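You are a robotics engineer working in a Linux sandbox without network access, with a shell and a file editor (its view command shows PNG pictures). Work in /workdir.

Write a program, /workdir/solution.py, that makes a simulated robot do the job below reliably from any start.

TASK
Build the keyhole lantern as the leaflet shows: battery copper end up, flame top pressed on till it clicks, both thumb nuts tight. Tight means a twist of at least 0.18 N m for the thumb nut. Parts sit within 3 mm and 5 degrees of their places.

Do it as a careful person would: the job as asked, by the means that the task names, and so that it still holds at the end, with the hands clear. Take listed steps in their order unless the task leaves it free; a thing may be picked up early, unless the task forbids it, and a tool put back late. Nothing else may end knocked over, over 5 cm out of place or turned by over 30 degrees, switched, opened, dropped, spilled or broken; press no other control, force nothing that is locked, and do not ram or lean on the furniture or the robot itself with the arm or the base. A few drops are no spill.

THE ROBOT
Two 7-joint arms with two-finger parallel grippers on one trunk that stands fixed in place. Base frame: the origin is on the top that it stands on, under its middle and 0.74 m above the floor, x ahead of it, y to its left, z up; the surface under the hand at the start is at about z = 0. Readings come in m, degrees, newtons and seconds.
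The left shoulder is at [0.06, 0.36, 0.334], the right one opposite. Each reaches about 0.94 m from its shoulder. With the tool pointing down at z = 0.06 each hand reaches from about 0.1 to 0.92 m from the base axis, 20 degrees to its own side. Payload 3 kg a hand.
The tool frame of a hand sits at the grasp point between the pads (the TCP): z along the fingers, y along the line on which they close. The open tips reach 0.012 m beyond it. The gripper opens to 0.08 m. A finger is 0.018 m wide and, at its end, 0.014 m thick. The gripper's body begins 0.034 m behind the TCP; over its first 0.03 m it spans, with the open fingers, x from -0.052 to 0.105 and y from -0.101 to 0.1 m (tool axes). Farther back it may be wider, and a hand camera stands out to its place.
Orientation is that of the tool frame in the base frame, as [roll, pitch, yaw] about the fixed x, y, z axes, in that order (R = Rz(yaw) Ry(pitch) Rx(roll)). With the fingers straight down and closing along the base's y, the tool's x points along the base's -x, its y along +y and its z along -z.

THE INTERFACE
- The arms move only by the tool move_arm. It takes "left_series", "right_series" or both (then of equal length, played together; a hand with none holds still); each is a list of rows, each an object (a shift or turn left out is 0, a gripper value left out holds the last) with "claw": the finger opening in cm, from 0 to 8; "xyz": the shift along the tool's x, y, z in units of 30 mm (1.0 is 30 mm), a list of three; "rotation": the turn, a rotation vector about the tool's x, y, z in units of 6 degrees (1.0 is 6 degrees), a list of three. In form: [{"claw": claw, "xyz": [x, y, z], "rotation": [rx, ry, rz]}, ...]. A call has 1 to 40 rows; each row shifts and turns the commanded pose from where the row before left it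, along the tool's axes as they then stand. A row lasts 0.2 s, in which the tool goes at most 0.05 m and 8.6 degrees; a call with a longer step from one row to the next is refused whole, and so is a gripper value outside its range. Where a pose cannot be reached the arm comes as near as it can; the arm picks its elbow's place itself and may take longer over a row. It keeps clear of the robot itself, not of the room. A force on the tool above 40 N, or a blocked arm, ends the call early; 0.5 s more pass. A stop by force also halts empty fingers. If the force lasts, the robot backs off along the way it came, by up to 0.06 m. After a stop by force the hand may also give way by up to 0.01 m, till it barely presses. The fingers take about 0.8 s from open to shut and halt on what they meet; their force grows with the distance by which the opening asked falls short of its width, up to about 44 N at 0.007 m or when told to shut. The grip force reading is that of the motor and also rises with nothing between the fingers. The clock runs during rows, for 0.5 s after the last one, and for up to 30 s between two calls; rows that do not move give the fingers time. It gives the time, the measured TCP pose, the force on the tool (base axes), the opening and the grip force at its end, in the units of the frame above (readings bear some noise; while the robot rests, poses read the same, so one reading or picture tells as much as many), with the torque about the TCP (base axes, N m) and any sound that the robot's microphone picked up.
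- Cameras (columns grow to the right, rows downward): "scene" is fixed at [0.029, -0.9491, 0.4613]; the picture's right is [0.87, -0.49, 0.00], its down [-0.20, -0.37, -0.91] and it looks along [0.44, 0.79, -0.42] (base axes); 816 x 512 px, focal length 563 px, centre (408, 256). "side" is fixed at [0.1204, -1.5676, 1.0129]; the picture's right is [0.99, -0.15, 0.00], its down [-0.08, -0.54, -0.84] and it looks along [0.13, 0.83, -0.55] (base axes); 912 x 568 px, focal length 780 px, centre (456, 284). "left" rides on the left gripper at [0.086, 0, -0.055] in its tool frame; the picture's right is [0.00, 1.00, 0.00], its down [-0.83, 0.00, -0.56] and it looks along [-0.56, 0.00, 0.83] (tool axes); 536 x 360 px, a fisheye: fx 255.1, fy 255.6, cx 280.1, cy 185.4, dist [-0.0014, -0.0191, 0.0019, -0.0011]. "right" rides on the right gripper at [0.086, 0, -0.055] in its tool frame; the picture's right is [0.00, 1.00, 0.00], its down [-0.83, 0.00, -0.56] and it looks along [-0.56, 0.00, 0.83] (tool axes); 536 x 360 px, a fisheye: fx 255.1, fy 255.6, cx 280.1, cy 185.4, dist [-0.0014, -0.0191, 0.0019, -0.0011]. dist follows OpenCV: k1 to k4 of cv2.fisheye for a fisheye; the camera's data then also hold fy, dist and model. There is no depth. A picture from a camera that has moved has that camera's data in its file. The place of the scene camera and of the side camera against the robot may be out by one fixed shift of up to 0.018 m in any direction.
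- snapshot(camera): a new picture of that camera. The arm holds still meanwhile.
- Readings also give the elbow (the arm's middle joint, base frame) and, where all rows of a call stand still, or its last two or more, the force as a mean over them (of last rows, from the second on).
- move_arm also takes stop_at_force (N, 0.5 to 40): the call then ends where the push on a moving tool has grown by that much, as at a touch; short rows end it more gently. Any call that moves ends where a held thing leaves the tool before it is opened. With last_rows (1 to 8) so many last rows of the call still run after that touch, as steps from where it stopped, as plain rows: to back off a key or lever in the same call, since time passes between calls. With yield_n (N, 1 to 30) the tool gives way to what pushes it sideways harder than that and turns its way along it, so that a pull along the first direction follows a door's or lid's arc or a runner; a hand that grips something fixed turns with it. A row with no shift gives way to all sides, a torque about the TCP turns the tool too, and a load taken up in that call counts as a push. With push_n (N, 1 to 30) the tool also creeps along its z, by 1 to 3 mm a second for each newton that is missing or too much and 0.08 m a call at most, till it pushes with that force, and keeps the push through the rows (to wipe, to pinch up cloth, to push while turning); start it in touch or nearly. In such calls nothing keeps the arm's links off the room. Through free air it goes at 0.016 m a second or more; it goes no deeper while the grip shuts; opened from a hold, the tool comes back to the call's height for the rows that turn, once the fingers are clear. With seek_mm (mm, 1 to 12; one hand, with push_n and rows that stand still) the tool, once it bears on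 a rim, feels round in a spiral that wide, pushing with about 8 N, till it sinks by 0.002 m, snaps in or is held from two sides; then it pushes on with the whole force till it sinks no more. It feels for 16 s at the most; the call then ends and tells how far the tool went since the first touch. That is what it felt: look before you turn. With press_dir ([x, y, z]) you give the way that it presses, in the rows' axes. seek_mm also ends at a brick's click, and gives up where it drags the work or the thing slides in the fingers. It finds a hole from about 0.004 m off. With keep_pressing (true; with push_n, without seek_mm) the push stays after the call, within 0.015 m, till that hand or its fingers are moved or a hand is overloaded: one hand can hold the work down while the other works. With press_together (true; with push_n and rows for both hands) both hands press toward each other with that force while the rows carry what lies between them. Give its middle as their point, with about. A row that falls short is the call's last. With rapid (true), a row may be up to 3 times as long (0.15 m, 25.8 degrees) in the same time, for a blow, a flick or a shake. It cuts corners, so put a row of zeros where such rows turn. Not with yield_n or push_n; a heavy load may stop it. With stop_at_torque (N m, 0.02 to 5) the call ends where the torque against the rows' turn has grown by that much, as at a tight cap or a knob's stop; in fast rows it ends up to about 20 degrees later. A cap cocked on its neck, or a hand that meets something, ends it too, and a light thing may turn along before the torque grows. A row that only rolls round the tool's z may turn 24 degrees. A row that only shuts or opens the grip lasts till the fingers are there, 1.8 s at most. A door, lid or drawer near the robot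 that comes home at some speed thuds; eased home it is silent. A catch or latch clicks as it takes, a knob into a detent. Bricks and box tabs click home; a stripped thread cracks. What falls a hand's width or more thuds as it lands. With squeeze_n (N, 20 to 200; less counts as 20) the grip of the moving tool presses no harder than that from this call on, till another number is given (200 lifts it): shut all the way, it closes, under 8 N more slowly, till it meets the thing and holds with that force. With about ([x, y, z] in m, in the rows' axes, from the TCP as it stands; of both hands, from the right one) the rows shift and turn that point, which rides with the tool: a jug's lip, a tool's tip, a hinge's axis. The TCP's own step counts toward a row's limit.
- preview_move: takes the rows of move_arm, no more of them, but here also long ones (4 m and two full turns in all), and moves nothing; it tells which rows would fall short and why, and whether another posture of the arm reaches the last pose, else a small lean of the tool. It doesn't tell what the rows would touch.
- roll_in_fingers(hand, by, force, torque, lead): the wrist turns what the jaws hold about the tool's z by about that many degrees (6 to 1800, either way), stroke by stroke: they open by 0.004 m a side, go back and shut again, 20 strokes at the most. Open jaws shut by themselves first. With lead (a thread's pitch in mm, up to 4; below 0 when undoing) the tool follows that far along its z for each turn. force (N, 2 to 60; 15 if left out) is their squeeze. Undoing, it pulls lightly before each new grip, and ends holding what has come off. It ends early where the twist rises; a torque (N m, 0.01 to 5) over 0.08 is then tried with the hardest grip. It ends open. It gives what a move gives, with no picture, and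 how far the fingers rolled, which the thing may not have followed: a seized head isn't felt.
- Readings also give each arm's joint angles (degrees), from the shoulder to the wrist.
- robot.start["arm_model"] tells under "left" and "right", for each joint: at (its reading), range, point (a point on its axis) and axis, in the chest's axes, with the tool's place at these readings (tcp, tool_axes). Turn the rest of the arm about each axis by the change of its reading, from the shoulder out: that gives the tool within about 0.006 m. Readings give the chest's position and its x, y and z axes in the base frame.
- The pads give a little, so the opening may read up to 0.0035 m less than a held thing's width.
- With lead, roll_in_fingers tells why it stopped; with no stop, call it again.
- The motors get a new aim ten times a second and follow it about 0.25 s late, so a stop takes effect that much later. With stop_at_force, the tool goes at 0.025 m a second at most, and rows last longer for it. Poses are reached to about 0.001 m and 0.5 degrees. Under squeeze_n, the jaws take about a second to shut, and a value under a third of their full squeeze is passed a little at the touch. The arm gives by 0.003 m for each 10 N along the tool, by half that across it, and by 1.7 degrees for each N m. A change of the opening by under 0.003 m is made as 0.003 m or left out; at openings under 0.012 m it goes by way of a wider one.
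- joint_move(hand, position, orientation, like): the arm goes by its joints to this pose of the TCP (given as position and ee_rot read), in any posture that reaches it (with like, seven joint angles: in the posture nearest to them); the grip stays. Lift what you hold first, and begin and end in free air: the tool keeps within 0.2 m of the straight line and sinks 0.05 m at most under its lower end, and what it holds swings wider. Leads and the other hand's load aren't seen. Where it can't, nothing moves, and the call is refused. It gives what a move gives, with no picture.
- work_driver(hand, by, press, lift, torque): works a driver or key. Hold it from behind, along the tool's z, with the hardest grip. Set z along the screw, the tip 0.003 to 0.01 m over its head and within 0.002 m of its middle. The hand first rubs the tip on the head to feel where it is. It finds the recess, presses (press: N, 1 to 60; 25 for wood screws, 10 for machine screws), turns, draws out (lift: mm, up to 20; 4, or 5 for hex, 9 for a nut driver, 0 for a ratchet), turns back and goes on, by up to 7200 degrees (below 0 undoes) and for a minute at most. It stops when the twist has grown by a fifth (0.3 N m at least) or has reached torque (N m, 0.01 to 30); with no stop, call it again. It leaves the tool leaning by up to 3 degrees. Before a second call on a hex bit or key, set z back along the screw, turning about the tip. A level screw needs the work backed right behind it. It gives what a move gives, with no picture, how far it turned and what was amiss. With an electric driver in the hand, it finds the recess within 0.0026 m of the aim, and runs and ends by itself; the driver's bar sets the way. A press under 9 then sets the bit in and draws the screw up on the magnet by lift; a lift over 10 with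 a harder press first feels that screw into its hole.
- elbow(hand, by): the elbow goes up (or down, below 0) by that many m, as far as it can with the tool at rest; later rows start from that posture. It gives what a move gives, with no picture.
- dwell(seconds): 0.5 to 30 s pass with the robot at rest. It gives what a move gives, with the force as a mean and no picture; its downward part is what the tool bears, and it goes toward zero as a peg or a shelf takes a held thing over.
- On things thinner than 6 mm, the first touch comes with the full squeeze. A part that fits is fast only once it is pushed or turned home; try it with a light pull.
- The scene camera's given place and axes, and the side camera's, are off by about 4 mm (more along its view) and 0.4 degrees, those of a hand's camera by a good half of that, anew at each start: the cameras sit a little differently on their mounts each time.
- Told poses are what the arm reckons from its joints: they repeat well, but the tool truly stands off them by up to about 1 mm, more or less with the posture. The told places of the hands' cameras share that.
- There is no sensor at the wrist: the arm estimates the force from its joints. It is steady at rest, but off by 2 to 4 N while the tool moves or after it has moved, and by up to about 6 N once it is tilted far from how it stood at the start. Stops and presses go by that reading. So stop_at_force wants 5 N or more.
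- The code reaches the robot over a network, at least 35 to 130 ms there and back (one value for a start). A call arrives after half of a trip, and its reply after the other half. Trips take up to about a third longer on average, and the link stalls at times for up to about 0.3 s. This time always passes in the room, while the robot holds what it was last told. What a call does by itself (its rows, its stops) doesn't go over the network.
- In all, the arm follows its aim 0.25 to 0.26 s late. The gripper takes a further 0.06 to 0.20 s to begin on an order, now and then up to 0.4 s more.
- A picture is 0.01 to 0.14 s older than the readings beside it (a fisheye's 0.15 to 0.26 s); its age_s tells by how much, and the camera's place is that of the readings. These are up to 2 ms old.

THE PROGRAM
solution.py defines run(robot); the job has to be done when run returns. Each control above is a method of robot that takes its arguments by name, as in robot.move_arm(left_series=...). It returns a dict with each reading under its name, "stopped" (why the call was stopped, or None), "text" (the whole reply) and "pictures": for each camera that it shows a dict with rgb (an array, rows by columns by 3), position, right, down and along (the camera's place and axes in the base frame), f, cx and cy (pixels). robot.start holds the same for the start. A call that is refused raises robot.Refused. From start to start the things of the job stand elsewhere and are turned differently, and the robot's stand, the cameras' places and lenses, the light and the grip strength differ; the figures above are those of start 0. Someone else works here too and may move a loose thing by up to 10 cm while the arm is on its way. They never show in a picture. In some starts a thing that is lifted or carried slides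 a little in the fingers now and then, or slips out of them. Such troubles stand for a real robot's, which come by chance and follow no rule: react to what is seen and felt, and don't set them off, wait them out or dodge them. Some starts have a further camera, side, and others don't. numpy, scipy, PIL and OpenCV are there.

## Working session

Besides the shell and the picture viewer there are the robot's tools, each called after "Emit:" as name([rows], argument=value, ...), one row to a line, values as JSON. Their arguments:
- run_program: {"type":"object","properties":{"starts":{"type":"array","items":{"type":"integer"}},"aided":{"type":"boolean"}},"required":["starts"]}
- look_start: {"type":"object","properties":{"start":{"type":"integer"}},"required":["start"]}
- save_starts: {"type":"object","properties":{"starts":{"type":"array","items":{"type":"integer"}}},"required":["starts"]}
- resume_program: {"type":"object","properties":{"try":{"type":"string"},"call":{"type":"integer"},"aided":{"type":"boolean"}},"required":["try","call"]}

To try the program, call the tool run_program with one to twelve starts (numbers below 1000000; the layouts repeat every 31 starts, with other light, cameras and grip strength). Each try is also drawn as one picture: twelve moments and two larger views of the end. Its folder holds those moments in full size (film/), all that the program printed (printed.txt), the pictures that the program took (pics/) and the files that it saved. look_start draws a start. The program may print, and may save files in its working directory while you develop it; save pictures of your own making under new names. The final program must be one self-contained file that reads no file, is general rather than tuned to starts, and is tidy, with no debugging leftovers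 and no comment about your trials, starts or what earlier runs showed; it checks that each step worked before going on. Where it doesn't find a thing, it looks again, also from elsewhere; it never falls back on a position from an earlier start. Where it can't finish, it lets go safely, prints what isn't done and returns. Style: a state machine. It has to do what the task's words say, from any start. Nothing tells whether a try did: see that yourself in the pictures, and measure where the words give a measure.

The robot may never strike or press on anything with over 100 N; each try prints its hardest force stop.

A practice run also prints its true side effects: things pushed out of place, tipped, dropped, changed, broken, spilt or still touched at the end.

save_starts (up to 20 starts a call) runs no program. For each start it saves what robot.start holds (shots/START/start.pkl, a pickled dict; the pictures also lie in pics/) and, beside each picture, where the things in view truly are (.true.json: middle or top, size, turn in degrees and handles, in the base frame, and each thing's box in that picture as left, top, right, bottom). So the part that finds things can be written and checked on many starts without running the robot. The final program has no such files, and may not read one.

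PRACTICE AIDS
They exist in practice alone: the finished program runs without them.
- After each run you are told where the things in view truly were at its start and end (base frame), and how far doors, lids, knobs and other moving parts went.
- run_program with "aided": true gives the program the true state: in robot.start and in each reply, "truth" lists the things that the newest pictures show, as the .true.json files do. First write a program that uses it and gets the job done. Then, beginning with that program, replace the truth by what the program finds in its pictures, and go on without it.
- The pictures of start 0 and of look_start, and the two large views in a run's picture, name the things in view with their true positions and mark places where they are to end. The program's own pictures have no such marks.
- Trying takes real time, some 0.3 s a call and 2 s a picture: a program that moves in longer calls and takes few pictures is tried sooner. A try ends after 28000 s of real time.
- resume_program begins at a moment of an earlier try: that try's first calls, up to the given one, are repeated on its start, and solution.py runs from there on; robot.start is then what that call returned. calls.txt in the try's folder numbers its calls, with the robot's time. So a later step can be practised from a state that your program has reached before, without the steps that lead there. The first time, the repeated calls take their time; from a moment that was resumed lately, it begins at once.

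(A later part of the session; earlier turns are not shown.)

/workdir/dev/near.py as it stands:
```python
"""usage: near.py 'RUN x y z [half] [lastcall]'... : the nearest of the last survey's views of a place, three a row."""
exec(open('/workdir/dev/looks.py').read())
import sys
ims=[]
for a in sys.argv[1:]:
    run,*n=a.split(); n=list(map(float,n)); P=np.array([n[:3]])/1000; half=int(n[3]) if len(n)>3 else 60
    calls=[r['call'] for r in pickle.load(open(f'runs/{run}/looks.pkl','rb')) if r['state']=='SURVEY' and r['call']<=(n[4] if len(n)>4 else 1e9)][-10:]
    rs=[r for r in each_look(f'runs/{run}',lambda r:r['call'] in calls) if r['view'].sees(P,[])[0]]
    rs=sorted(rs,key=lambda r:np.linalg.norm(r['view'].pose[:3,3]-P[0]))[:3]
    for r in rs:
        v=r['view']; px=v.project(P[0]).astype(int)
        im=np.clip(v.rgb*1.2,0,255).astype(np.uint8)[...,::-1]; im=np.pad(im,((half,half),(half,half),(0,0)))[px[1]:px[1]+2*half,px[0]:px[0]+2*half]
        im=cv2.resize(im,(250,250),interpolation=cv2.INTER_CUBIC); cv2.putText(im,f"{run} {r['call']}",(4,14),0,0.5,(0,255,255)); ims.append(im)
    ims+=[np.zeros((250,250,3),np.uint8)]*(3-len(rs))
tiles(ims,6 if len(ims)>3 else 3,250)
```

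Emit:
run_program(starts=[0,1,2,3,5,7,23,12,9,15,16,17], aided=true)

```text
start 0: the program ran to its end; ended at 885 s after 538 calls; force stops 0; side effects: none; picture: runs/050_start0/film.png
truly, at the start (base frame, m): grooved post middle [0.291, 0.251, 0.084], turned -77.0 degrees; lantern panel middle [0.299, 0.111, 0.072], turned -77.0 degrees; grooved post middle [0.369, 0.269, 0.084], turned -77.0 degrees; lantern panel middle [0.34, 0.12, 0.072], turned -77.0 degrees; grooved post middle [0.304, 0.193, 0.084], turned -77.0 degrees; lantern panel middle [0.381, 0.129, 0.072], turned -77.0 degrees; grooved post middle [0.382, 0.211, 0.084], turned -77.0 degrees; lantern panel middle [0.422, 0.139, 0.072], turned -77.0 degrees; candle dish middle [0.185, -0.334, 0.008], turned 38.0 degrees; candle body middle [0.404, -0.491, 0.021], turned 165.0 degrees; battery middle [0.25, -0.306, 0.025], turned -126.0 degrees; amber tube middle [0.498, -0.497, 0.049], turned -173.0 degrees; lantern roof middle [0.45, -0.313, 0.015], turned -115.0 degrees; lantern handle middle [0.416, -0.04, 0.027], turned -77.0 degrees; flame top middle [0.179, -0.09, 0.02], turned 36.0 degrees; thumb nut middle [0.477, -0.043, 0.009], turned -126.0 degrees
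truly, at the end (base frame, m): grooved post middle [0.268, -0.141, 0.08], turned 14.0 degrees; lantern panel middle [0.257, -0.096, 0.086], turned -76.0 degrees; grooved post middle [0.359, -0.117, 0.08], turned 104.0 degrees; lantern panel middle [0.348, -0.072, 0.086], turned -76.0 degrees; grooved post middle [0.336, -0.026, 0.08], turned -165.0 degrees; lantern panel middle [0.313, -0.129, 0.086], turned 15.0 degrees; grooved post middle [0.245, -0.05, 0.08], turned -76.0 degrees; lantern panel middle [0.29, -0.038, 0.086], turned -165.0 degrees; candle dish middle [0.185, -0.334, 0.008], turned 38.0 degrees; candle body middle [0.404, -0.491, 0.021], turned 165.0 degrees; battery middle [0.25, -0.306, 0.025], turned -126.0 degrees; amber tube middle [0.498, -0.497, 0.049], turned -173.0 degrees; lantern roof middle [0.45, -0.313, 0.015], turned -115.0 degrees; lantern handle middle [0.441, 0.46, 0.027], turned 15.0 degrees; flame top middle [0.58, -0.421, 0.02], turned -54.0 degrees; thumb nut middle [0.477, -0.043, 0.009], turned -126.0 degrees
grasp: stopped in row 3 (right hand): the held thing left the tool; the commanded pose is now the measured one
grasp: DROPPED ON PURPOSE
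The lantern is built.

start 1: the program ran to its end; ended at 846 s after 477 calls; force stops 0; side effects: none; picture: runs/050_start1/film.png
truly, at the start (base frame, m): grooved post middle [0.444, 0.402, 0.084], turned -102.0 degrees; lantern panel middle [0.391, 0.272, 0.072], turned -102.0 degrees; grooved post middle [0.522, 0.385, 0.084], turned -102.0 degrees; lantern panel middle [0.432, 0.263, 0.072], turned -102.0 degrees; grooved post middle [0.431, 0.344, 0.084], turned -102.0 degrees; lantern panel middle [0.473, 0.254, 0.072], turned -102.0 degrees; grooved post middle [0.509, 0.327, 0.084], turned -102.0 degrees; lantern panel middle [0.514, 0.245, 0.072], turned -102.0 degrees; candle dish middle [0.146, 0.088, 0.008], turned -22.0 degrees; candle body middle [0.247, -0.312, 0.021], turned -162.0 degrees; battery middle [0.079, -0.095, 0.025], turned 30.0 degrees; amber tube middle [0.258, -0.129, 0.049], turned 125.0 degrees; lantern roof middle [0.392, -0.169, 0.015], turned -95.0 degrees; lantern handle middle [0.477, 0.08, 0.027], turned -108.0 degrees; flame top middle [0.184, -0.102, 0.02], turned 56.0 degrees; thumb nut middle [0.079, -0.048, 0.009], turned 159.0 degrees
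truly, at the end (base frame, m): grooved post middle [0.365, 0.115, 0.08], turned 170.0 degrees; lantern panel middle [0.391, 0.272, 0.072], turned -102.0 degrees; grooved post middle [0.272, 0.132, 0.08], turned -100.0 degrees; lantern panel middle [0.432, 0.263, 0.072], turned -102.0 degrees; grooved post middle [0.407, 0.029, 0.012], turned 176.0 degrees; lantern panel middle [0.473, 0.254, 0.072], turned -102.0 degrees; grooved post middle [0.348, 0.022, 0.08], turned 80.0 degrees; lantern panel middle [0.514, 0.245, 0.072], turned -102.0 degrees; candle dish middle [0.146, 0.088, 0.008], turned -22.0 degrees; candle body middle [0.247, -0.312, 0.021], turned -162.0 degrees; battery middle [0.079, -0.095, 0.025], turned 30.0 degrees; amber tube middle [0.258, -0.129, 0.049], turned 125.0 degrees; lantern roof middle [0.392, -0.169, 0.015], turned -95.0 degrees; lantern handle middle [0.48, -0.461, 0.027], turned -172.0 degrees; flame top middle [0.184, -0.102, 0.02], turned 56.0 degrees; thumb nut middle [0.079, -0.048, 0.009], turned 159.0 degrees
carry: stopped (left hand): the held thing left the tool; the commanded pose is now the measured one
approach: the post is not where it was
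choose: no way found to bring the post 4
choose: no way found to bring the post 4
choose: no way found to bring the post 4
choose: no way found to bring the post 4
choose: no way found to bring the post 4
choose: no way found to bring the post 4
Not done: post 4, panel 1, panel 2, panel 3, panel 4

start 2: the program ran to its end; ended at 690 s after 465 calls; force stops 0; side effects: none; picture: runs/050_start2/film.png
truly, at the start (base frame, m): grooved post middle [0.32, 0.472, 0.084], turned -77.0 degrees; lantern panel middle [0.328, 0.331, 0.072], turned -77.0 degrees; grooved post middle [0.398, 0.489, 0.084], turned -77.0 degrees; lantern panel middle [0.369, 0.34, 0.072], turned -77.0 degrees; grooved post middle [0.333, 0.413, 0.084], turned -77.0 degrees; lantern panel middle [0.41, 0.35, 0.072], turned -77.0 degrees; grooved post middle [0.411, 0.431, 0.084], turned -77.0 degrees; lantern panel middle [0.451, 0.359, 0.072], turned -77.0 degrees; candle dish middle [0.185, 0.107, 0.008], turned -82.0 degrees; candle body middle [0.404, -0.269, 0.021], turned 47.0 degrees; battery middle [0.222, -0.124, 0.025], turned 168.0 degrees; amber tube middle [0.111, -0.143, 0.049], turned -103.0 degrees; lantern roof middle [0.439, -0.083, 0.015], turned -68.0 degrees; lantern handle middle [0.406, 0.134, 0.027], turned -87.0 degrees; flame top middle [0.501, -0.267, 0.02], turned 172.0 degrees; thumb nut middle [0.207, -0.036, 0.009], turned 1.0 degrees
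truly, at the end (base frame, m): grooved post middle [0.259, 0.091, 0.08], turned 8.0 degrees; lantern panel middle [0.252, 0.137, 0.086], turned -82.0 degrees; grooved post middle [0.352, 0.105, 0.08], turned 99.0 degrees; lantern panel middle [0.345, 0.152, 0.086], turned -82.0 degrees; grooved post middle [0.245, 0.184, 0.08], turned -82.0 degrees; lantern panel middle [0.291, 0.191, 0.086], turned 8.0 degrees; grooved post middle [0.338, 0.198, 0.08], turned -171.0 degrees; lantern panel middle [0.306, 0.098, 0.086], turned -171.0 degrees; candle dish middle [0.185, 0.107, 0.008], turned -82.0 degrees; candle body middle [0.404, -0.269, 0.021], turned 47.0 degrees; battery middle [0.222, -0.124, 0.025], turned 168.0 degrees; amber tube middle [0.111, -0.143, 0.049], turned -103.0 degrees; lantern roof middle [0.439, -0.083, 0.015], turned -68.0 degrees; lantern handle middle [0.498, 0.58, 0.027], turned -22.0 degrees; flame top middle [0.501, -0.267, 0.02], turned 172.0 degrees; thumb nut middle [0.207, -0.036, 0.009], turned 1.0 degrees
grasp: DROPPED ON PURPOSE
grasp: DROPPED ON PURPOSE
The lantern is built.

start 3: the program ran to its end; ended at 893 s after 552 calls; force stops 0; side effects: none; picture: runs/050_start3/film.png
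truly, at the start (base frame, m): grooved post middle [0.502, 0.475, 0.084], turned -109.0 degrees; lantern panel middle [0.434, 0.351, 0.072], turned -109.0 degrees; grooved post middle [0.577, 0.449, 0.084], turned -109.0 degrees; lantern panel middle [0.474, 0.338, 0.072], turned -109.0 degrees; grooved post middle [0.482, 0.418, 0.084], turned -109.0 degrees; lantern panel middle [0.513, 0.324, 0.072], turned -109.0 degrees; grooved post middle [0.557, 0.392, 0.084], turned -109.0 degrees; lantern panel middle [0.553, 0.31, 0.072], turned -109.0 degrees; candle dish middle [0.198, -0.032, 0.008], turned -20.0 degrees; candle body middle [0.082, -0.153, 0.021], turned -150.0 degrees; battery middle [0.245, -0.214, 0.025], turned -159.0 degrees; amber tube middle [0.123, -0.245, 0.049], turned 26.0 degrees; lantern roof middle [0.377, -0.102, 0.015], turned -114.0 degrees; lantern handle middle [0.252, 0.179, 0.027], turned 76.0 degrees; flame top middle [0.472, 0.042, 0.02], turned 64.0 degrees; thumb nut middle [0.164, 0.094, 0.009], turned -153.0 degrees
truly, at the end (base frame, m): grooved post middle [0.284, 0.1, 0.08], turned -14.0 degrees; lantern panel middle [0.387, 0.125, 0.086], turned 77.0 degrees; grooved post middle [0.306, 0.192, 0.08], turned -104.0 degrees; lantern panel middle [0.352, 0.181, 0.086], turned 166.0 degrees; grooved post middle [0.376, 0.078, 0.08], turned 77.0 degrees; lantern panel middle [0.33, 0.089, 0.086], turned -14.0 degrees; grooved post middle [0.397, 0.17, 0.08], turned 166.0 degrees; lantern panel middle [0.295, 0.147, 0.086], turned -104.0 degrees; candle dish middle [0.198, -0.032, 0.008], turned -20.0 degrees; candle body middle [0.082, -0.153, 0.021], turned -150.0 degrees; battery middle [0.245, -0.214, 0.025], turned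 -159.0 degrees; amber tube middle [0.123, -0.245, 0.049], turned 26.0 degrees; lantern roof middle [0.377, -0.102, 0.015], turned -114.0 degrees; lantern handle middle [0.479, -0.4, 0.027], turned -15.0 degrees; flame top middle [0.472, 0.042, 0.02], turned 64.0 degrees; thumb nut middle [0.164, 0.094, 0.009], turned -153.0 degrees
grasp: DROPPED ON PURPOSE
choose: no way found to bring the panel 3
grasp: DROPPED ON PURPOSE
approach: the panel is not where it was
The lantern is built.

start 5: the program ran to its end; ended at 1453 s after 806 calls; force stops 0; side effects: none; picture: runs/050_start5/film.png
truly, at the start (base frame, m): grooved post middle [0.361, 0.365, 0.084], turned -96.0 degrees; lantern panel middle [0.323, 0.23, 0.072], turned -96.0 degrees; grooved post middle [0.441, 0.357, 0.084], turned -96.0 degrees; lantern panel middle [0.365, 0.225, 0.072], turned -96.0 degrees; grooved post middle [0.355, 0.306, 0.084], turned -96.0 degrees; lantern panel middle [0.407, 0.221, 0.072], turned -96.0 degrees; grooved post middle [0.434, 0.297, 0.084], turned -96.0 degrees; lantern panel middle [0.448, 0.216, 0.072], turned -96.0 degrees; candle dish middle [0.055, -0.126, 0.008], turned 129.0 degrees; candle body middle [0.453, -0.363, 0.021], turned 73.0 degrees; battery middle [0.185, -0.141, 0.025], turned -59.0 degrees; amber tube middle [0.201, -0.438, 0.049], turned 146.0 degrees; lantern roof middle [0.417, -0.213, 0.015], turned -83.0 degrees; lantern handle middle [0.433, 0.031, 0.027], turned -95.0 degrees; flame top middle [0.293, -0.311, 0.02], turned 95.0 degrees; thumb nut middle [0.276, -0.154, 0.009], turned 36.0 degrees
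truly, at the end (base frame, m): grooved post middle [0.247, 0.04, 0.08], turned -87.0 degrees; lantern panel middle [0.343, -0.002, 0.086], turned -88.0 degrees; grooved post middle [0.345, -0.049, 0.08], turned 92.0 degrees; lantern panel middle [0.294, 0.043, 0.086], turned 3.0 degrees; grooved post middle [0.251, -0.054, 0.08], turned 3.0 degrees; lantern panel middle [0.299, -0.052, 0.086], turned -177.0 degrees; grooved post middle [0.341, 0.045, 0.08], turned -177.0 degrees; lantern panel middle [0.249, -0.007, 0.086], turned -88.0 degrees; candle dish middle [0.055, -0.126, 0.008], turned 129.0 degrees; candle body middle [0.453, -0.363, 0.021], turned 73.0 degrees; battery middle [0.185, -0.141, 0.025], turned -59.0 degrees; amber tube middle [0.201, -0.438, 0.049], turned 146.0 degrees; lantern roof middle [0.417, -0.213, 0.015], turned -83.0 degrees; lantern handle middle [0.579, -0.481, 0.027], turned -165.0 degrees; flame top middle [0.293, -0.311, 0.02], turned 95.0 degrees; thumb nut middle [0.276, -0.154, 0.009], turned 36.0 degrees
grasp: DROPPED ON PURPOSE
choose: no way found to bring the panel 3
choose: no way found to bring the panel 3
choose: no way found to bring the panel 3
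choose: no way found to bring the panel 3
grasp: the fingers did not close on the panel
grasp: DROPPED ON PURPOSE
grasp: the fingers did not close on the panel
The lantern is built.

start 7: the program ran to its end; ended at 1098 s after 648 calls; force stops 0; side effects: none; picture: runs/050_start7/film.png
truly, at the start (base frame, m): grooved post middle [0.437, 0.512, 0.084], turned -98.0 degrees; lantern panel middle [0.395, 0.378, 0.072], turned -98.0 degrees; grooved post middle [0.516, 0.501, 0.084], turned -98.0 degrees; lantern panel middle [0.436, 0.372, 0.072], turned -98.0 degrees; grooved post middle [0.429, 0.453, 0.084], turned -98.0 degrees; lantern panel middle [0.478, 0.366, 0.072], turned -98.0 degrees; grooved post middle [0.508, 0.442, 0.084], turned -98.0 degrees; lantern panel middle [0.52, 0.36, 0.072], turned -98.0 degrees; candle dish middle [0.178, 0.039, 0.008], turned 168.0 degrees; candle body middle [0.221, -0.254, 0.021], turned -97.0 degrees; battery middle [0.46, -0.207, 0.025], turned 158.0 degrees; amber tube middle [0.287, -0.028, 0.049], turned -102.0 degrees; lantern roof middle [0.456, -0.073, 0.015], turned -96.0 degrees; lantern handle middle [0.491, 0.165, 0.027], turned -121.0 degrees; flame top middle [0.108, -0.034, 0.02], turned 176.0 degrees; thumb nut middle [0.3, -0.158, 0.009], turned -149.0 degrees
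truly, at the end (base frame, m): grooved post middle [0.295, 0.2, 0.08], turned -95.0 degrees; lantern panel middle [0.386, 0.146, 0.086], turned 86.0 degrees; grooved post middle [0.39, 0.194, 0.08], turned 176.0 degrees; lantern panel middle [0.343, 0.197, 0.086], turned 176.0 degrees; grooved post middle [0.383, 0.1, 0.08], turned 86.0 degrees; lantern panel middle [0.292, 0.153, 0.086], turned -94.0 degrees; grooved post middle [0.289, 0.106, 0.08], turned -4.0 degrees; lantern panel middle [0.501, 0.243, 0.052], turned 83.0 degrees; candle dish middle [0.178, 0.039, 0.008], turned 168.0 degrees; candle body middle [0.221, -0.254, 0.021], turned -97.0 degrees; battery middle [0.46, -0.207, 0.025], turned 158.0 degrees; amber tube middle [0.287, -0.028, 0.049], turned -102.0 degrees; lantern roof middle [0.456, -0.073, 0.015], turned -96.0 degrees; lantern handle middle [0.559, -0.359, 0.027], turned 165.0 degrees; flame top middle [0.108, -0.034, 0.02], turned 176.0 degrees; thumb nut middle [0.3, -0.158, 0.009], turned -149.0 degrees
grasp: DROPPED ON PURPOSE
choose: no way found to bring the panel 4
grasp: the fingers did not close on the panel
choose: no way found to bring the panel 4
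choose: no way found to bring the panel 4
grasp: the fingers did not close on the panel
choose: no way found to bring the panel 4
Not done: panel 4

start 23: the program ran to its end; ended at 995 s after 588 calls; force stops 0; side effects: none; picture: runs/050_start23/film.png
truly, at the start (base frame, m): grooved post middle [0.407, 0.308, 0.084], turned -90.0 degrees; lantern panel middle [0.385, 0.169, 0.072], turned -90.0 degrees; grooved post middle [0.487, 0.308, 0.084], turned -90.0 degrees; lantern panel middle [0.427, 0.169, 0.072], turned -90.0 degrees; grooved post middle [0.407, 0.248, 0.084], turned -90.0 degrees; lantern panel middle [0.469, 0.169, 0.072], turned -90.0 degrees; grooved post middle [0.487, 0.248, 0.084], turned -90.0 degrees; lantern panel middle [0.511, 0.169, 0.072], turned -90.0 degrees; candle dish middle [0.132, -0.06, 0.008], turned -179.0 degrees; candle body middle [0.327, -0.362, 0.021], turned 133.0 degrees; battery middle [0.272, -0.219, 0.025], turned -38.0 degrees; amber tube middle [0.275, -0.471, 0.049], turned -146.0 degrees; lantern roof middle [0.453, -0.241, 0.015], turned -94.0 degrees; lantern handle middle [0.475, -0.007, 0.027], turned -120.0 degrees; flame top middle [0.209, -0.155, 0.02], turned -173.0 degrees; thumb nut middle [0.349, -0.273, 0.009], turned 177.0 degrees
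truly, at the end (base frame, m): grooved post middle [0.379, -0.062, 0.08], turned 86.0 degrees; lantern panel middle [0.381, -0.014, 0.086], turned -94.0 degrees; grooved post middle [0.384, 0.032, 0.08], turned 176.0 degrees; lantern panel middle [0.483, 0.056, 0.018], turned -173.0 degrees; grooved post middle [0.285, -0.056, 0.08], turned -4.0 degrees; lantern panel middle [0.338, 0.035, 0.086], turned -4.0 degrees; grooved post middle [0.291, 0.038, 0.08], turned -94.0 degrees; lantern panel middle [0.549, 0.159, 0.055], turned -96.0 degrees; candle dish middle [0.132, -0.06, 0.008], turned -179.0 degrees; candle body middle [0.327, -0.362, 0.021], turned 133.0 degrees; battery middle [0.272, -0.219, 0.025], turned -38.0 degrees; amber tube middle [0.275, -0.471, 0.049], turned -146.0 degrees; lantern roof middle [0.453, -0.241, 0.015], turned -94.0 degrees; lantern handle middle [0.36, 0.479, 0.027], turned 23.0 degrees; flame top middle [0.209, -0.155, 0.02], turned -173.0 degrees; thumb nut middle [0.349, -0.273, 0.009], turned 177.0 degrees
grasp: DROPPED ON PURPOSE
grasp: DROPPED ON PURPOSE
choose: no way found to bring the panel 3
choose: no way found to bring the panel 3
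choose: no way found to bring the panel 3
choose: no way found to bring the panel 3
choose: no way found to bring the panel 3
choose: no way found to bring the panel 3
Not done: panel 3, panel 4

start 12: the program ran to its end; ended at 1032 s after 603 calls; force stops 0; side effects: none; picture: runs/050_start12/film.png
truly, at the start (base frame, m): grooved post middle [0.361, 0.399, 0.084], turned -93.0 degrees; lantern panel middle [0.33, 0.262, 0.072], turned -93.0 degrees; grooved post middle [0.441, 0.395, 0.084], turned -93.0 degrees; lantern panel middle [0.372, 0.259, 0.072], turned -93.0 degrees; grooved post middle [0.358, 0.339, 0.084], turned -93.0 degrees; lantern panel middle [0.414, 0.257, 0.072], turned -93.0 degrees; grooved post middle [0.438, 0.335, 0.084], turned -93.0 degrees; lantern panel middle [0.456, 0.255, 0.072], turned -93.0 degrees; candle dish middle [0.013, -0.111, 0.008], turned -141.0 degrees; candle body middle [0.117, -0.105, 0.021], turned -25.0 degrees; battery middle [0.129, -0.044, 0.025], turned -49.0 degrees; amber tube middle [0.273, -0.154, 0.049], turned -27.0 degrees; lantern roof middle [0.418, -0.158, 0.015], turned -83.0 degrees; lantern handle middle [0.444, 0.088, 0.027], turned -85.0 degrees; flame top middle [0.498, -0.304, 0.02], turned -113.0 degrees; thumb nut middle [0.074, -0.225, 0.009], turned 154.0 degrees
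truly, at the end (base frame, m): grooved post middle [0.257, 0.009, 0.08], turned 2.0 degrees; lantern panel middle [0.304, 0.011, 0.086], turned 2.0 degrees; grooved post middle [0.347, 0.107, 0.08], turned -178.0 degrees; lantern panel middle [0.256, 0.057, 0.086], turned 92.0 degrees; grooved post middle [0.254, 0.104, 0.08], turned -88.0 degrees; lantern panel middle [0.3, 0.105, 0.086], turned 2.0 degrees; grooved post middle [0.351, 0.013, 0.08], turned 92.0 degrees; lantern panel middle [0.349, 0.059, 0.086], turned -88.0 degrees; candle dish middle [0.013, -0.111, 0.008], turned -141.0 degrees; candle body middle [0.117, -0.105, 0.021], turned -25.0 degrees; battery middle [0.129, -0.044, 0.025], turned -49.0 degrees; amber tube middle [0.273, -0.154, 0.049], turned -27.0 degrees; lantern roof middle [0.418, -0.158, 0.015], turned -83.0 degrees; lantern handle middle [0.38, -0.44, 0.027], turned 172.0 degrees; flame top middle [0.498, -0.304, 0.02], turned -113.0 degrees; thumb nut middle [0.074, -0.225, 0.009], turned 154.0 degrees
grasp: DROPPED ON PURPOSE
grasp: stopped in row 4 (right hand): the held thing left the tool; the commanded pose is now the measured one
grasp: DROPPED ON PURPOSE
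The lantern is built.

start 9: the program ran to its end; ended at 2005 s after 1091 calls; force stops 1, the hardest at 51 N; side effects: none; picture: runs/050_start9/film.png
truly, at the start (base frame, m): grooved post middle [0.432, 0.535, 0.084], turned -94.0 degrees; lantern panel middle [0.4, 0.398, 0.072], turned -94.0 degrees; grooved post middle [0.512, 0.53, 0.084], turned -94.0 degrees; lantern panel middle [0.442, 0.395, 0.072], turned -94.0 degrees; grooved post middle [0.428, 0.475, 0.084], turned -94.0 degrees; lantern panel middle [0.483, 0.392, 0.072], turned -94.0 degrees; grooved post middle [0.508, 0.47, 0.084], turned -94.0 degrees; lantern panel middle [0.525, 0.39, 0.072], turned -94.0 degrees; candle dish middle [0.099, 0.15, 0.008], turned 56.0 degrees; candle body middle [0.252, -0.272, 0.021], turned -149.0 degrees; battery middle [0.219, 0.038, 0.025], turned 91.0 degrees; amber tube middle [0.095, -0.003, 0.049], turned -106.0 degrees; lantern roof middle [0.427, -0.117, 0.015], turned -93.0 degrees; lantern handle middle [0.497, 0.16, 0.027], turned -94.0 degrees; flame top middle [0.29, -0.101, 0.02], turned 106.0 degrees; thumb nut middle [0.279, 0.025, 0.009], turned -137.0 degrees
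truly, at the end (base frame, m): grooved post middle [0.275, 0.109, 0.08], turned -6.0 degrees; lantern panel middle [0.4, 0.398, 0.072], turned -94.0 degrees; grooved post middle [0.285, 0.202, 0.094], turned -5.0 degrees; lantern panel middle [0.436, 0.395, 0.072], turned -94.0 degrees; grooved post middle [0.369, 0.1, 0.08], turned 84.0 degrees; lantern panel middle [0.481, 0.391, 0.072], turned -93.0 degrees; grooved post middle [0.378, 0.194, 0.08], turned 84.0 degrees; lantern panel middle [0.525, 0.389, 0.072], turned -94.0 degrees; candle dish middle [0.099, 0.15, 0.008], turned 56.0 degrees; candle body middle [0.252, -0.272, 0.021], turned -149.0 degrees; battery middle [0.219, 0.038, 0.025], turned 91.0 degrees; amber tube middle [0.095, -0.003, 0.049], turned -106.0 degrees; lantern roof middle [0.427, -0.117, 0.015], turned -93.0 degrees; lantern handle middle [0.54, -0.361, 0.027], turned -165.0 degrees; flame top middle [0.29, -0.101, 0.02], turned 106.0 degrees; thumb nut middle [0.279, 0.025, 0.009], turned -137.0 degrees
grasp: DROPPED ON PURPOSE
grasp: stopped in row 1 (left hand): the force on the tool passed its limit at 51 N (the readings are from after the stop); the commanded pose is now the measured one
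grasp: DROPPED ON PURPOSE
grasp: DROPPED ON PURPOSE
retry: the post 3 does not go in
grasp: the fingers did not close on the post
The lantern is built.

start 15: the program ran to its end; ended at 1306 s after 665 calls; force stops 0; side effects: none; picture: runs/050_start15/film.png
truly, at the start (base frame, m): grooved post middle [0.358, 0.431, 0.084], turned -91.0 degrees; lantern panel middle [0.332, 0.293, 0.072], turned -91.0 degrees; grooved post middle [0.438, 0.43, 0.084], turned -91.0 degrees; lantern panel middle [0.374, 0.292, 0.072], turned -91.0 degrees; grooved post middle [0.357, 0.371, 0.084], turned -91.0 degrees; lantern panel middle [0.416, 0.291, 0.072], turned -91.0 degrees; grooved post middle [0.437, 0.37, 0.084], turned -91.0 degrees; lantern panel middle [0.458, 0.29, 0.072], turned -91.0 degrees; candle dish middle [0.156, 0.022, 0.008], turned -8.0 degrees; candle body middle [0.18, -0.093, 0.021], turned -151.0 degrees; battery middle [0.115, -0.249, 0.025], turned -19.0 degrees; amber tube middle [0.239, -0.347, 0.049], turned 1.0 degrees; lantern roof middle [0.422, -0.172, 0.015], turned -90.0 degrees; lantern handle middle [0.416, 0.065, 0.027], turned -102.0 degrees; flame top middle [0.163, -0.188, 0.02], turned -16.0 degrees; thumb nut middle [0.312, -0.113, 0.009], turned 2.0 degrees
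truly, at the end (base frame, m): grooved post middle [0.272, 0.443, 0.028], turned -99.0 degrees; lantern panel middle [0.332, 0.292, 0.072], turned -91.0 degrees; grooved post middle [0.347, -0.003, 0.08], turned 90.0 degrees; lantern panel middle [0.374, 0.292, 0.072], turned -91.0 degrees; grooved post middle [0.347, 0.091, 0.08], turned -180.0 degrees; lantern panel middle [0.416, 0.291, 0.072], turned -91.0 degrees; grooved post middle [0.253, 0.091, 0.08], turned -90.0 degrees; lantern panel middle [0.462, 0.29, 0.072], turned -91.0 degrees; candle dish middle [0.156, 0.022, 0.008], turned -8.0 degrees; candle body middle [0.18, -0.093, 0.021], turned -151.0 degrees; battery middle [0.115, -0.249, 0.025], turned -19.0 degrees; amber tube middle [0.239, -0.347, 0.049], turned 1.0 degrees; lantern roof middle [0.422, -0.172, 0.015], turned -90.0 degrees; lantern handle middle [0.558, -0.44, 0.027], turned -180.0 degrees; flame top middle [0.163, -0.188, 0.02], turned -16.0 degrees; thumb nut middle [0.312, -0.113, 0.009], turned 2.0 degrees
grasp: DROPPED ON PURPOSE
grasp: DROPPED ON PURPOSE
grasp: DROPPED ON PURPOSE
choose: no way found to bring the post 4
choose: no way found to bring the post 4
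choose: no way found to bring the post 4
choose: no way found to bring the post 4
choose: no way found to bring the post 4
choose: no way found to bring the post 4
choose: no way found to bring the post 4
Not done: post 4

start 16: the program ran to its end; ended at 1647 s after 922 calls; force stops 1, the hardest at 40 N; side effects: none; picture: runs/050_start16/film.png
truly, at the start (base frame, m): grooved post middle [0.446, 0.397, 0.084], turned -104.0 degrees; lantern panel middle [0.391, 0.267, 0.072], turned -104.0 degrees; grooved post middle [0.524, 0.378, 0.084], turned -104.0 degrees; lantern panel middle [0.432, 0.257, 0.072], turned -104.0 degrees; grooved post middle [0.432, 0.339, 0.084], turned -104.0 degrees; lantern panel middle [0.472, 0.247, 0.072], turned -104.0 degrees; grooved post middle [0.51, 0.32, 0.084], turned -104.0 degrees; lantern panel middle [0.513, 0.237, 0.072], turned -104.0 degrees; candle dish middle [0.19, 0.055, 0.008], turned 147.0 degrees; candle body middle [0.337, -0.277, 0.021], turned 41.0 degrees; battery middle [0.137, -0.006, 0.025], turned 126.0 degrees; amber tube middle [0.246, -0.107, 0.049], turned 153.0 degrees; lantern roof middle [0.406, -0.146, 0.015], turned -101.0 degrees; lantern handle middle [0.454, 0.056, 0.027], turned 94.0 degrees; flame top middle [0.471, -0.298, 0.02], turned 73.0 degrees; thumb nut middle [0.272, -0.22, 0.009], turned 77.0 degrees
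truly, at the end (base frame, m): grooved post middle [0.373, 0.449, 0.033], turned 80.0 degrees; lantern panel middle [0.391, 0.267, 0.072], turned -104.0 degrees; grooved post middle [0.384, 0.131, 0.08], turned 170.0 degrees; lantern panel middle [0.431, 0.257, 0.072], turned -104.0 degrees; grooved post middle [0.367, 0.038, 0.08], turned 80.0 degrees; lantern panel middle [0.472, 0.247, 0.072], turned -104.0 degrees; grooved post middle [0.429, 0.337, 0.04], turned -101.0 degrees; lantern panel middle [0.513, 0.237, 0.072], turned -104.0 degrees; candle dish middle [0.19, 0.055, 0.008], turned 147.0 degrees; candle body middle [0.337, -0.277, 0.021], turned 41.0 degrees; battery middle [0.137, -0.006, 0.025], turned 126.0 degrees; amber tube middle [0.246, -0.107, 0.049], turned 153.0 degrees; lantern roof middle [0.406, -0.146, 0.015], turned -101.0 degrees; lantern handle middle [0.54, 0.562, 0.027], turned 52.0 degrees; flame top middle [0.471, -0.298, 0.02], turned 73.0 degrees; thumb nut middle [0.272, -0.22, 0.009], turned 77.0 degrees
grasp: DROPPED ON PURPOSE
grasp: DROPPED ON PURPOSE
grasp: DROPPED ON PURPOSE
choose: no way found to bring the post 3
choose: no way found to bring the post 3
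choose: no way found to bring the post 3
choose: no way found to bring the post 3
choose: no way found to bring the post 3
choose: no way found to bring the post 3
choose: no way found to bring the post 3
Not done: post 3, post 4

start 17: the program ran to its end; ended at 918 s after 524 calls; force stops 0; side effects: none; picture: runs/050_start17/film.png
truly, at the start (base frame, m): grooved post middle [0.331, 0.358, 0.084], turned -82.0 degrees; lantern panel middle [0.327, 0.217, 0.072], turned -82.0 degrees; grooved post middle [0.41, 0.369, 0.084], turned -82.0 degrees; lantern panel middle [0.368, 0.223, 0.072], turned -82.0 degrees; grooved post middle [0.339, 0.298, 0.084], turned -82.0 degrees; lantern panel middle [0.41, 0.228, 0.072], turned -82.0 degrees; grooved post middle [0.418, 0.309, 0.084], turned -82.0 degrees; lantern panel middle [0.452, 0.234, 0.072], turned -82.0 degrees; candle dish middle [0.465, -0.349, 0.008], turned -77.0 degrees; candle body middle [0.188, -0.035, 0.021], turned 76.0 degrees; battery middle [0.184, -0.39, 0.007], turned -106.0 degrees; amber tube middle [0.276, -0.205, 0.049], turned 139.0 degrees; lantern roof middle [0.463, -0.173, 0.015], turned -84.0 degrees; lantern handle middle [0.462, 0.066, 0.027], turned -75.0 degrees; flame top middle [0.338, -0.42, 0.02], turned -63.0 degrees; thumb nut middle [0.177, 0.052, 0.009], turned -35.0 degrees
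truly, at the end (base frame, m): grooved post middle [0.258, 0.076, 0.08], turned -84.0 degrees; lantern panel middle [0.327, 0.217, 0.072], turned -82.0 degrees; grooved post middle [0.361, -0.008, 0.08], turned 96.0 degrees; lantern panel middle [0.368, 0.223, 0.072], turned -82.0 degrees; grooved post middle [0.351, 0.086, 0.08], turned -174.0 degrees; lantern panel middle [0.41, 0.228, 0.072], turned -82.0 degrees; grooved post middle [0.267, -0.018, 0.08], turned 6.0 degrees; lantern panel middle [0.452, 0.234, 0.072], turned -82.0 degrees; candle dish middle [0.465, -0.349, 0.008], turned -77.0 degrees; candle body middle [0.188, -0.035, 0.021], turned 76.0 degrees; battery middle [0.184, -0.39, 0.007], turned -106.0 degrees; amber tube middle [0.276, -0.205, 0.049], turned 139.0 degrees; lantern roof middle [0.463, -0.173, 0.015], turned -84.0 degrees; lantern handle middle [0.58, -0.439, 0.027], turned 90.0 degrees; flame top middle [0.338, -0.42, 0.02], turned -63.0 degrees; thumb nut middle [0.177, 0.052, 0.009], turned -35.0 degrees
grasp: DROPPED ON PURPOSE
grasp: DROPPED ON PURPOSE
grasp: DROPPED ON PURPOSE
approach: the post is not where it was
The lantern is built.
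```

```bash
cd /workdir; for s in 1 9; do echo "=== $s"; grep -E "plan |TROUBLE|inspected|stance|checked|else|width" runs/050_start$s/log.txt | cut -c1-150 | tail -n +8 | head -70; done
```

```text
=== 1
[120 234s]    width 0.0241 24.0 [-1.3  0.4  2.3]
[140 258s]    checked [-0.19  0.27  0.   -0.06  0.   -0.22] 0.68 TRUE-est [ 0.4 -0.1 -0.4] yaw 0.5 tilt 0 z [0.008, 0.152]
[141 261s] plan handle right (475.8,82.9,54.3) yaw -107.5 lean 169.7 6.1
[157 291s]    width 0.0215 24.2 [ 0.6 -0.1  1. ]
[175 316s] plan post 2 left (443.6,402.2,141.8) yaw -103.0 lean 180.0 0.5
[188 338s]    width 0.0241 24.0 [ 0.2 -0.4  0.7]
[208 360s]    checked [ 0.07  0.25  0.    0.04  0.   -0.07] 0.75 TRUE-est [ 0.4  0.5 -0.3] yaw 0.3 tilt 0 z [0.008, 0.152]
[209 363s] plan post 3 left (522.1,385.0,142.7) yaw 168.3 lean 172.5 1.2
[221 382s]    width 0.0241 23.9 [-1.4  0.2  1.9]
[241 404s]    checked [-0.1  -0.31  0.    0.07 -0.01 -0.06] 0.69 TRUE-est [ 0.2  0.4 -0.3] yaw 0.3 tilt 0 z [0.008, 0.152]
[242 406s] plan post left (419.9,-9.6,16.4) yaw -148.4 lean 150.0 40.7
[248 431s] TROUBLE the post is not where it was
[293 517s]    stance 44 74 (402.1,-43.3,11.8) yaw -119.3 lean 90.0
[293 517s]    stance 74 74 (413.7,114.5,11.8) yaw 100.3 lean 90.0
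[293 517s]    inspected 0.7 (413.7,114.5,11.8) yaw 100.3 lean 90.0 TRUE-est [ -1.4 -13.6   0.2] yaw 75.7 tilt 90 z [0.0, 0.024]
[294 520s] TROUBLE no way found to bring the post 4
[328 573s] TROUBLE no way found to bring the post 4
[365 637s] TROUBLE no way found to bring the post 4
[401 698s] TROUBLE no way found to bring the post 4
[438 765s] TROUBLE no way found to bring the post 4
[475 828s] TROUBLE no way found to bring the post 4
=== 9
[121 212s]    inspected 0.1 (536.6,465.7,105.5) yaw -7.7 lean 119.9 TRUE-est [-9.3  4.2 11.5] yaw -86.3 tilt 35 z [0.015, 0.147]
[127 217s]    inspected 0.14 (467.7,474.4,30.6) yaw -5.2 lean 29.0 TRUE-est [16.5 -0.6 -8.7] yaw -88.8 tilt 10 z [0.012, 0.158]
[128 219s] plan post 1 left (495.5,471.8,128.7) yaw -97.7 lean 144.5 4.4
[135 245s] TROUBLE stopped in row 1 (left hand): the force on the tool passed its limit at 51 N (the readings are from after the stop); the commanded 
[174 296s] plan post 1 left (507.8,470.5,136.4) yaw 177.5 lean 164.9 4.2
[189 345s]    width 0.0235 40.8 [-2.1  0.5 -0.2]
[209 371s]    checked [-0.01  0.09  0.    0.03  0.02  0.03] 0.76 TRUE-est [0.5 0.9 0.5] yaw -0.4 tilt 0 z [0.008, 0.152]
[210 373s] plan handle right (496.3,159.7,49.0) yaw -94.2 lean 164.1 10.5
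[226 408s]    width 0.022 41.3 [-0.2  0.7 -0.5]
[244 432s] plan post 2 left (431.5,534.6,141.5) yaw -95.5 lean 180.0 0.6
[258 456s]    width 0.0241 41.2 [-1.1  1.3 -0.1]
[262 460s] TROUBLE DROPPED ON PURPOSE
[305 547s]    inspected 0.49 (405.2,548.3,37.8) yaw 37.5 lean 90.0 TRUE-est [  9.2 -10.2   0.2] yaw -174.5 tilt 90 z [0.026, 0.05]
[306 549s] plan post 2 left (510.6,529.2,141.5) yaw -93.6 lean 180.0 0.6
[318 568s]    width 0.0239 41.0 [-0.7 -0.5  0.1]
[322 572s] TROUBLE DROPPED ON PURPOSE
[365 658s]    stance 37 69 (451.0,410.5,89.9) yaw -14.6 lean 109.0
[365 658s]    inspected 0.72 (451.0,410.5,89.9) yaw -14.6 lean 109.0 TRUE-est [ 6.2 12.7 -2.5] yaw -33.4 tilt 67 z [0.021, 0.108]
[371 663s]    stance 4 11 (505.0,425.9,49.8) yaw 39.0 lean 96.3
[371 663s]    stance 11 11 (406.6,548.5,32.4) yaw -34.1 lean 83.7
[371 663s]    inspected 0.45 (406.6,548.5,32.4) yaw -34.1 lean 83.7 TRUE-est [ 9.5 -9.6 -2.3] yaw -105.9 tilt 90 z [0.026, 0.05]
[372 665s] plan post 2 left (518.9,469.4,152.5) yaw 169.9 lean 175.0 0.7
[384 684s]    width 0.0244 41.3 [-4.1  1.7 -0.6]
[446 748s]    checked [ 0.11 -0.26 -0.    0.01  0.02  0.  ] 0.61 TRUE-est [0.3 1.1 0.5] yaw -90.3 tilt 0 z [0.008, 0.152]
[447 750s] plan post left (498.7,523.0,55.9) yaw -134.9 lean 123.4 18.5
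[459 782s]    width 0.0232 40.8 [0.  0.3 4.3]
[476 807s] plan post left (450.1,494.2,42.5) yaw 128.2 lean 158.6 77.3
[488 840s]    width 0.0239 41.0 [0.2 0.7 0.3]
[506 864s] plan post 3 left (301.2,579.0,130.8) yaw -75.2 lean 165.0 4.1
[513 880s]    stance 44 65 (303.0,579.2,-1.7) yaw 5.9 lean 0.0
[513 880s]    stance 65 92 (303.0,578.9,-1.7) yaw -84.1 lean 0.0
[514 883s] plan post 3 left (303.1,578.9,130.2) yaw -174.1 lean 165.0 2.2
[520 899s]    stance 19 29 (302.6,578.5,-1.7) yaw -168.7 lean 0.0
[521 902s] plan post 3 left (302.7,578.5,130.2) yaw -78.7 lean 165.0 4.6
[527 919s]    stance 53 68 (303.5,579.4,-2.5) yaw 3.0 lean 0.0
[528 922s] plan post 3 left (303.6,579.4,129.5) yaw 93.0 lean 165.0 2.2
[534 941s]    stance 38 65 (301.6,586.5,-2.6) yaw -81.9 lean 0.0
[535 944s] plan post 3 left (301.7,586.5,129.3) yaw -171.9 lean 165.0 2.2
[547 968s]    width 0.0235 41.3 [-2.   1.1  0.2]
[668 1092s] TROUBLE the post 3 does not go in
[682 1111s]    stance 16 28 (301.6,583.5,-2.2) yaw -171.5 lean 0.0
[725 1199s]    inspected 0.72 (255.9,-28.2,11.3) yaw 120.0 lean 90.0 TRUE-est [1.6 0.2 0.7] yaw 0.0 tilt 90 z [0.0, 0.024]
[726 1201s] plan post 3 left (300.0,582.1,131.9) yaw -78.1 lean 165.0 4.7
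[733 1218s]    stance 46 61 (299.5,582.5,-0.2) yaw 107.3 lean 0.0
[734 1220s] plan post 3 left (299.6,582.5,132.4) yaw -72.7 lean 157.5 2.4
[740 1235s]    stance 15 18 (300.7,583.3,-0.1) yaw -170.3 lean 0.0
[741 1238s] plan post 3 left (300.8,583.3,131.8) yaw -80.3 lean 165.0 4.9
[747 1254s]    stance 46 61 (299.6,582.8,-0.2) yaw 105.9 lean 0.0
[748 1256s] plan post 3 left (299.7,582.8,132.3) yaw -74.0 lean 157.5 2.4
[754 1272s]    stance 14 18 (300.5,583.6,-0.0) yaw -168.9 lean 0.0
[755 1274s] plan post 3 left (300.5,583.6,131.9) yaw -79.0 lean 165.0 4.5
[761 1290s]    stance 44 64 (299.7,582.4,-0.2) yaw 107.5 lean 0.0
[761 1290s]    stance 64 88 (302.4,583.1,-0.2) yaw -88.2 lean 0.0
[762 1293s] plan post 3 left (302.4,583.1,131.7) yaw -178.2 lean 165.0 2.2
[768 1310s]    stance 21 40 (301.1,583.5,-0.3) yaw -170.4 lean 0.0
[768 1310s]    stance 40 75 (300.8,583.8,-0.3) yaw 101.0 lean 0.0
[769 1313s] plan post 3 left (300.9,583.8,132.2) yaw -79.0 lean 157.5 2.4
[775 1329s]    stance 13 13 (301.3,584.4,-0.1) yaw 5.8 lean 0.0
[775 1329s]    stance 13 18 (301.4,583.8,-0.1) yaw -84.7 lean 0.0
[776 1332s] plan post 3 left (301.5,583.8,131.8) yaw -174.7 lean 165.0 2.2
[782 1349s]    stance 24 30 (302.3,583.6,-0.1) yaw -173.3 lean 0.0
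[783 1351s] plan post 3 left (302.3,583.6,131.8) yaw -83.3 lean 165.0 5.3
[789 1368s]    stance 44 63 (302.8,583.1,-0.4) yaw -1.4 lean 0.0
[789 1368s]    stance 63 88 (302.8,583.3,-0.4) yaw -91.5 lean 0.0
[790 1371s] plan post 3 left (302.9,583.3,131.5) yaw 178.5 lean 165.0 2.2
[796 1388s]    stance 22 28 (302.1,582.0,-0.6) yaw -179.3 lean 0.0
[796 1388s]    stance 28 28 (302.7,582.9,-0.5) yaw 95.5 lean 0.0
[797 1391s] plan post 3 left (302.8,582.9,132.0) yaw -84.4 lean 157.5 2.4
[803 1407s]    stance 9 15 (301.5,584.8,-0.3) yaw 5.0 lean 0.0
[803 1407s]    stance 15 18 (301.7,584.0,-0.4) yaw -85.8 lean 0.0
```

```bash
cd /workdir && python3 dev/near.py '050_start1 407 29 12 90' '050_start7 501 243 52 90' '050_start23 510 110 40 100' '050_start15 272 443 28 90' '050_start16 400 400 35 100' '050_start9 330 150 90 90'
```

```text
(no output)
```

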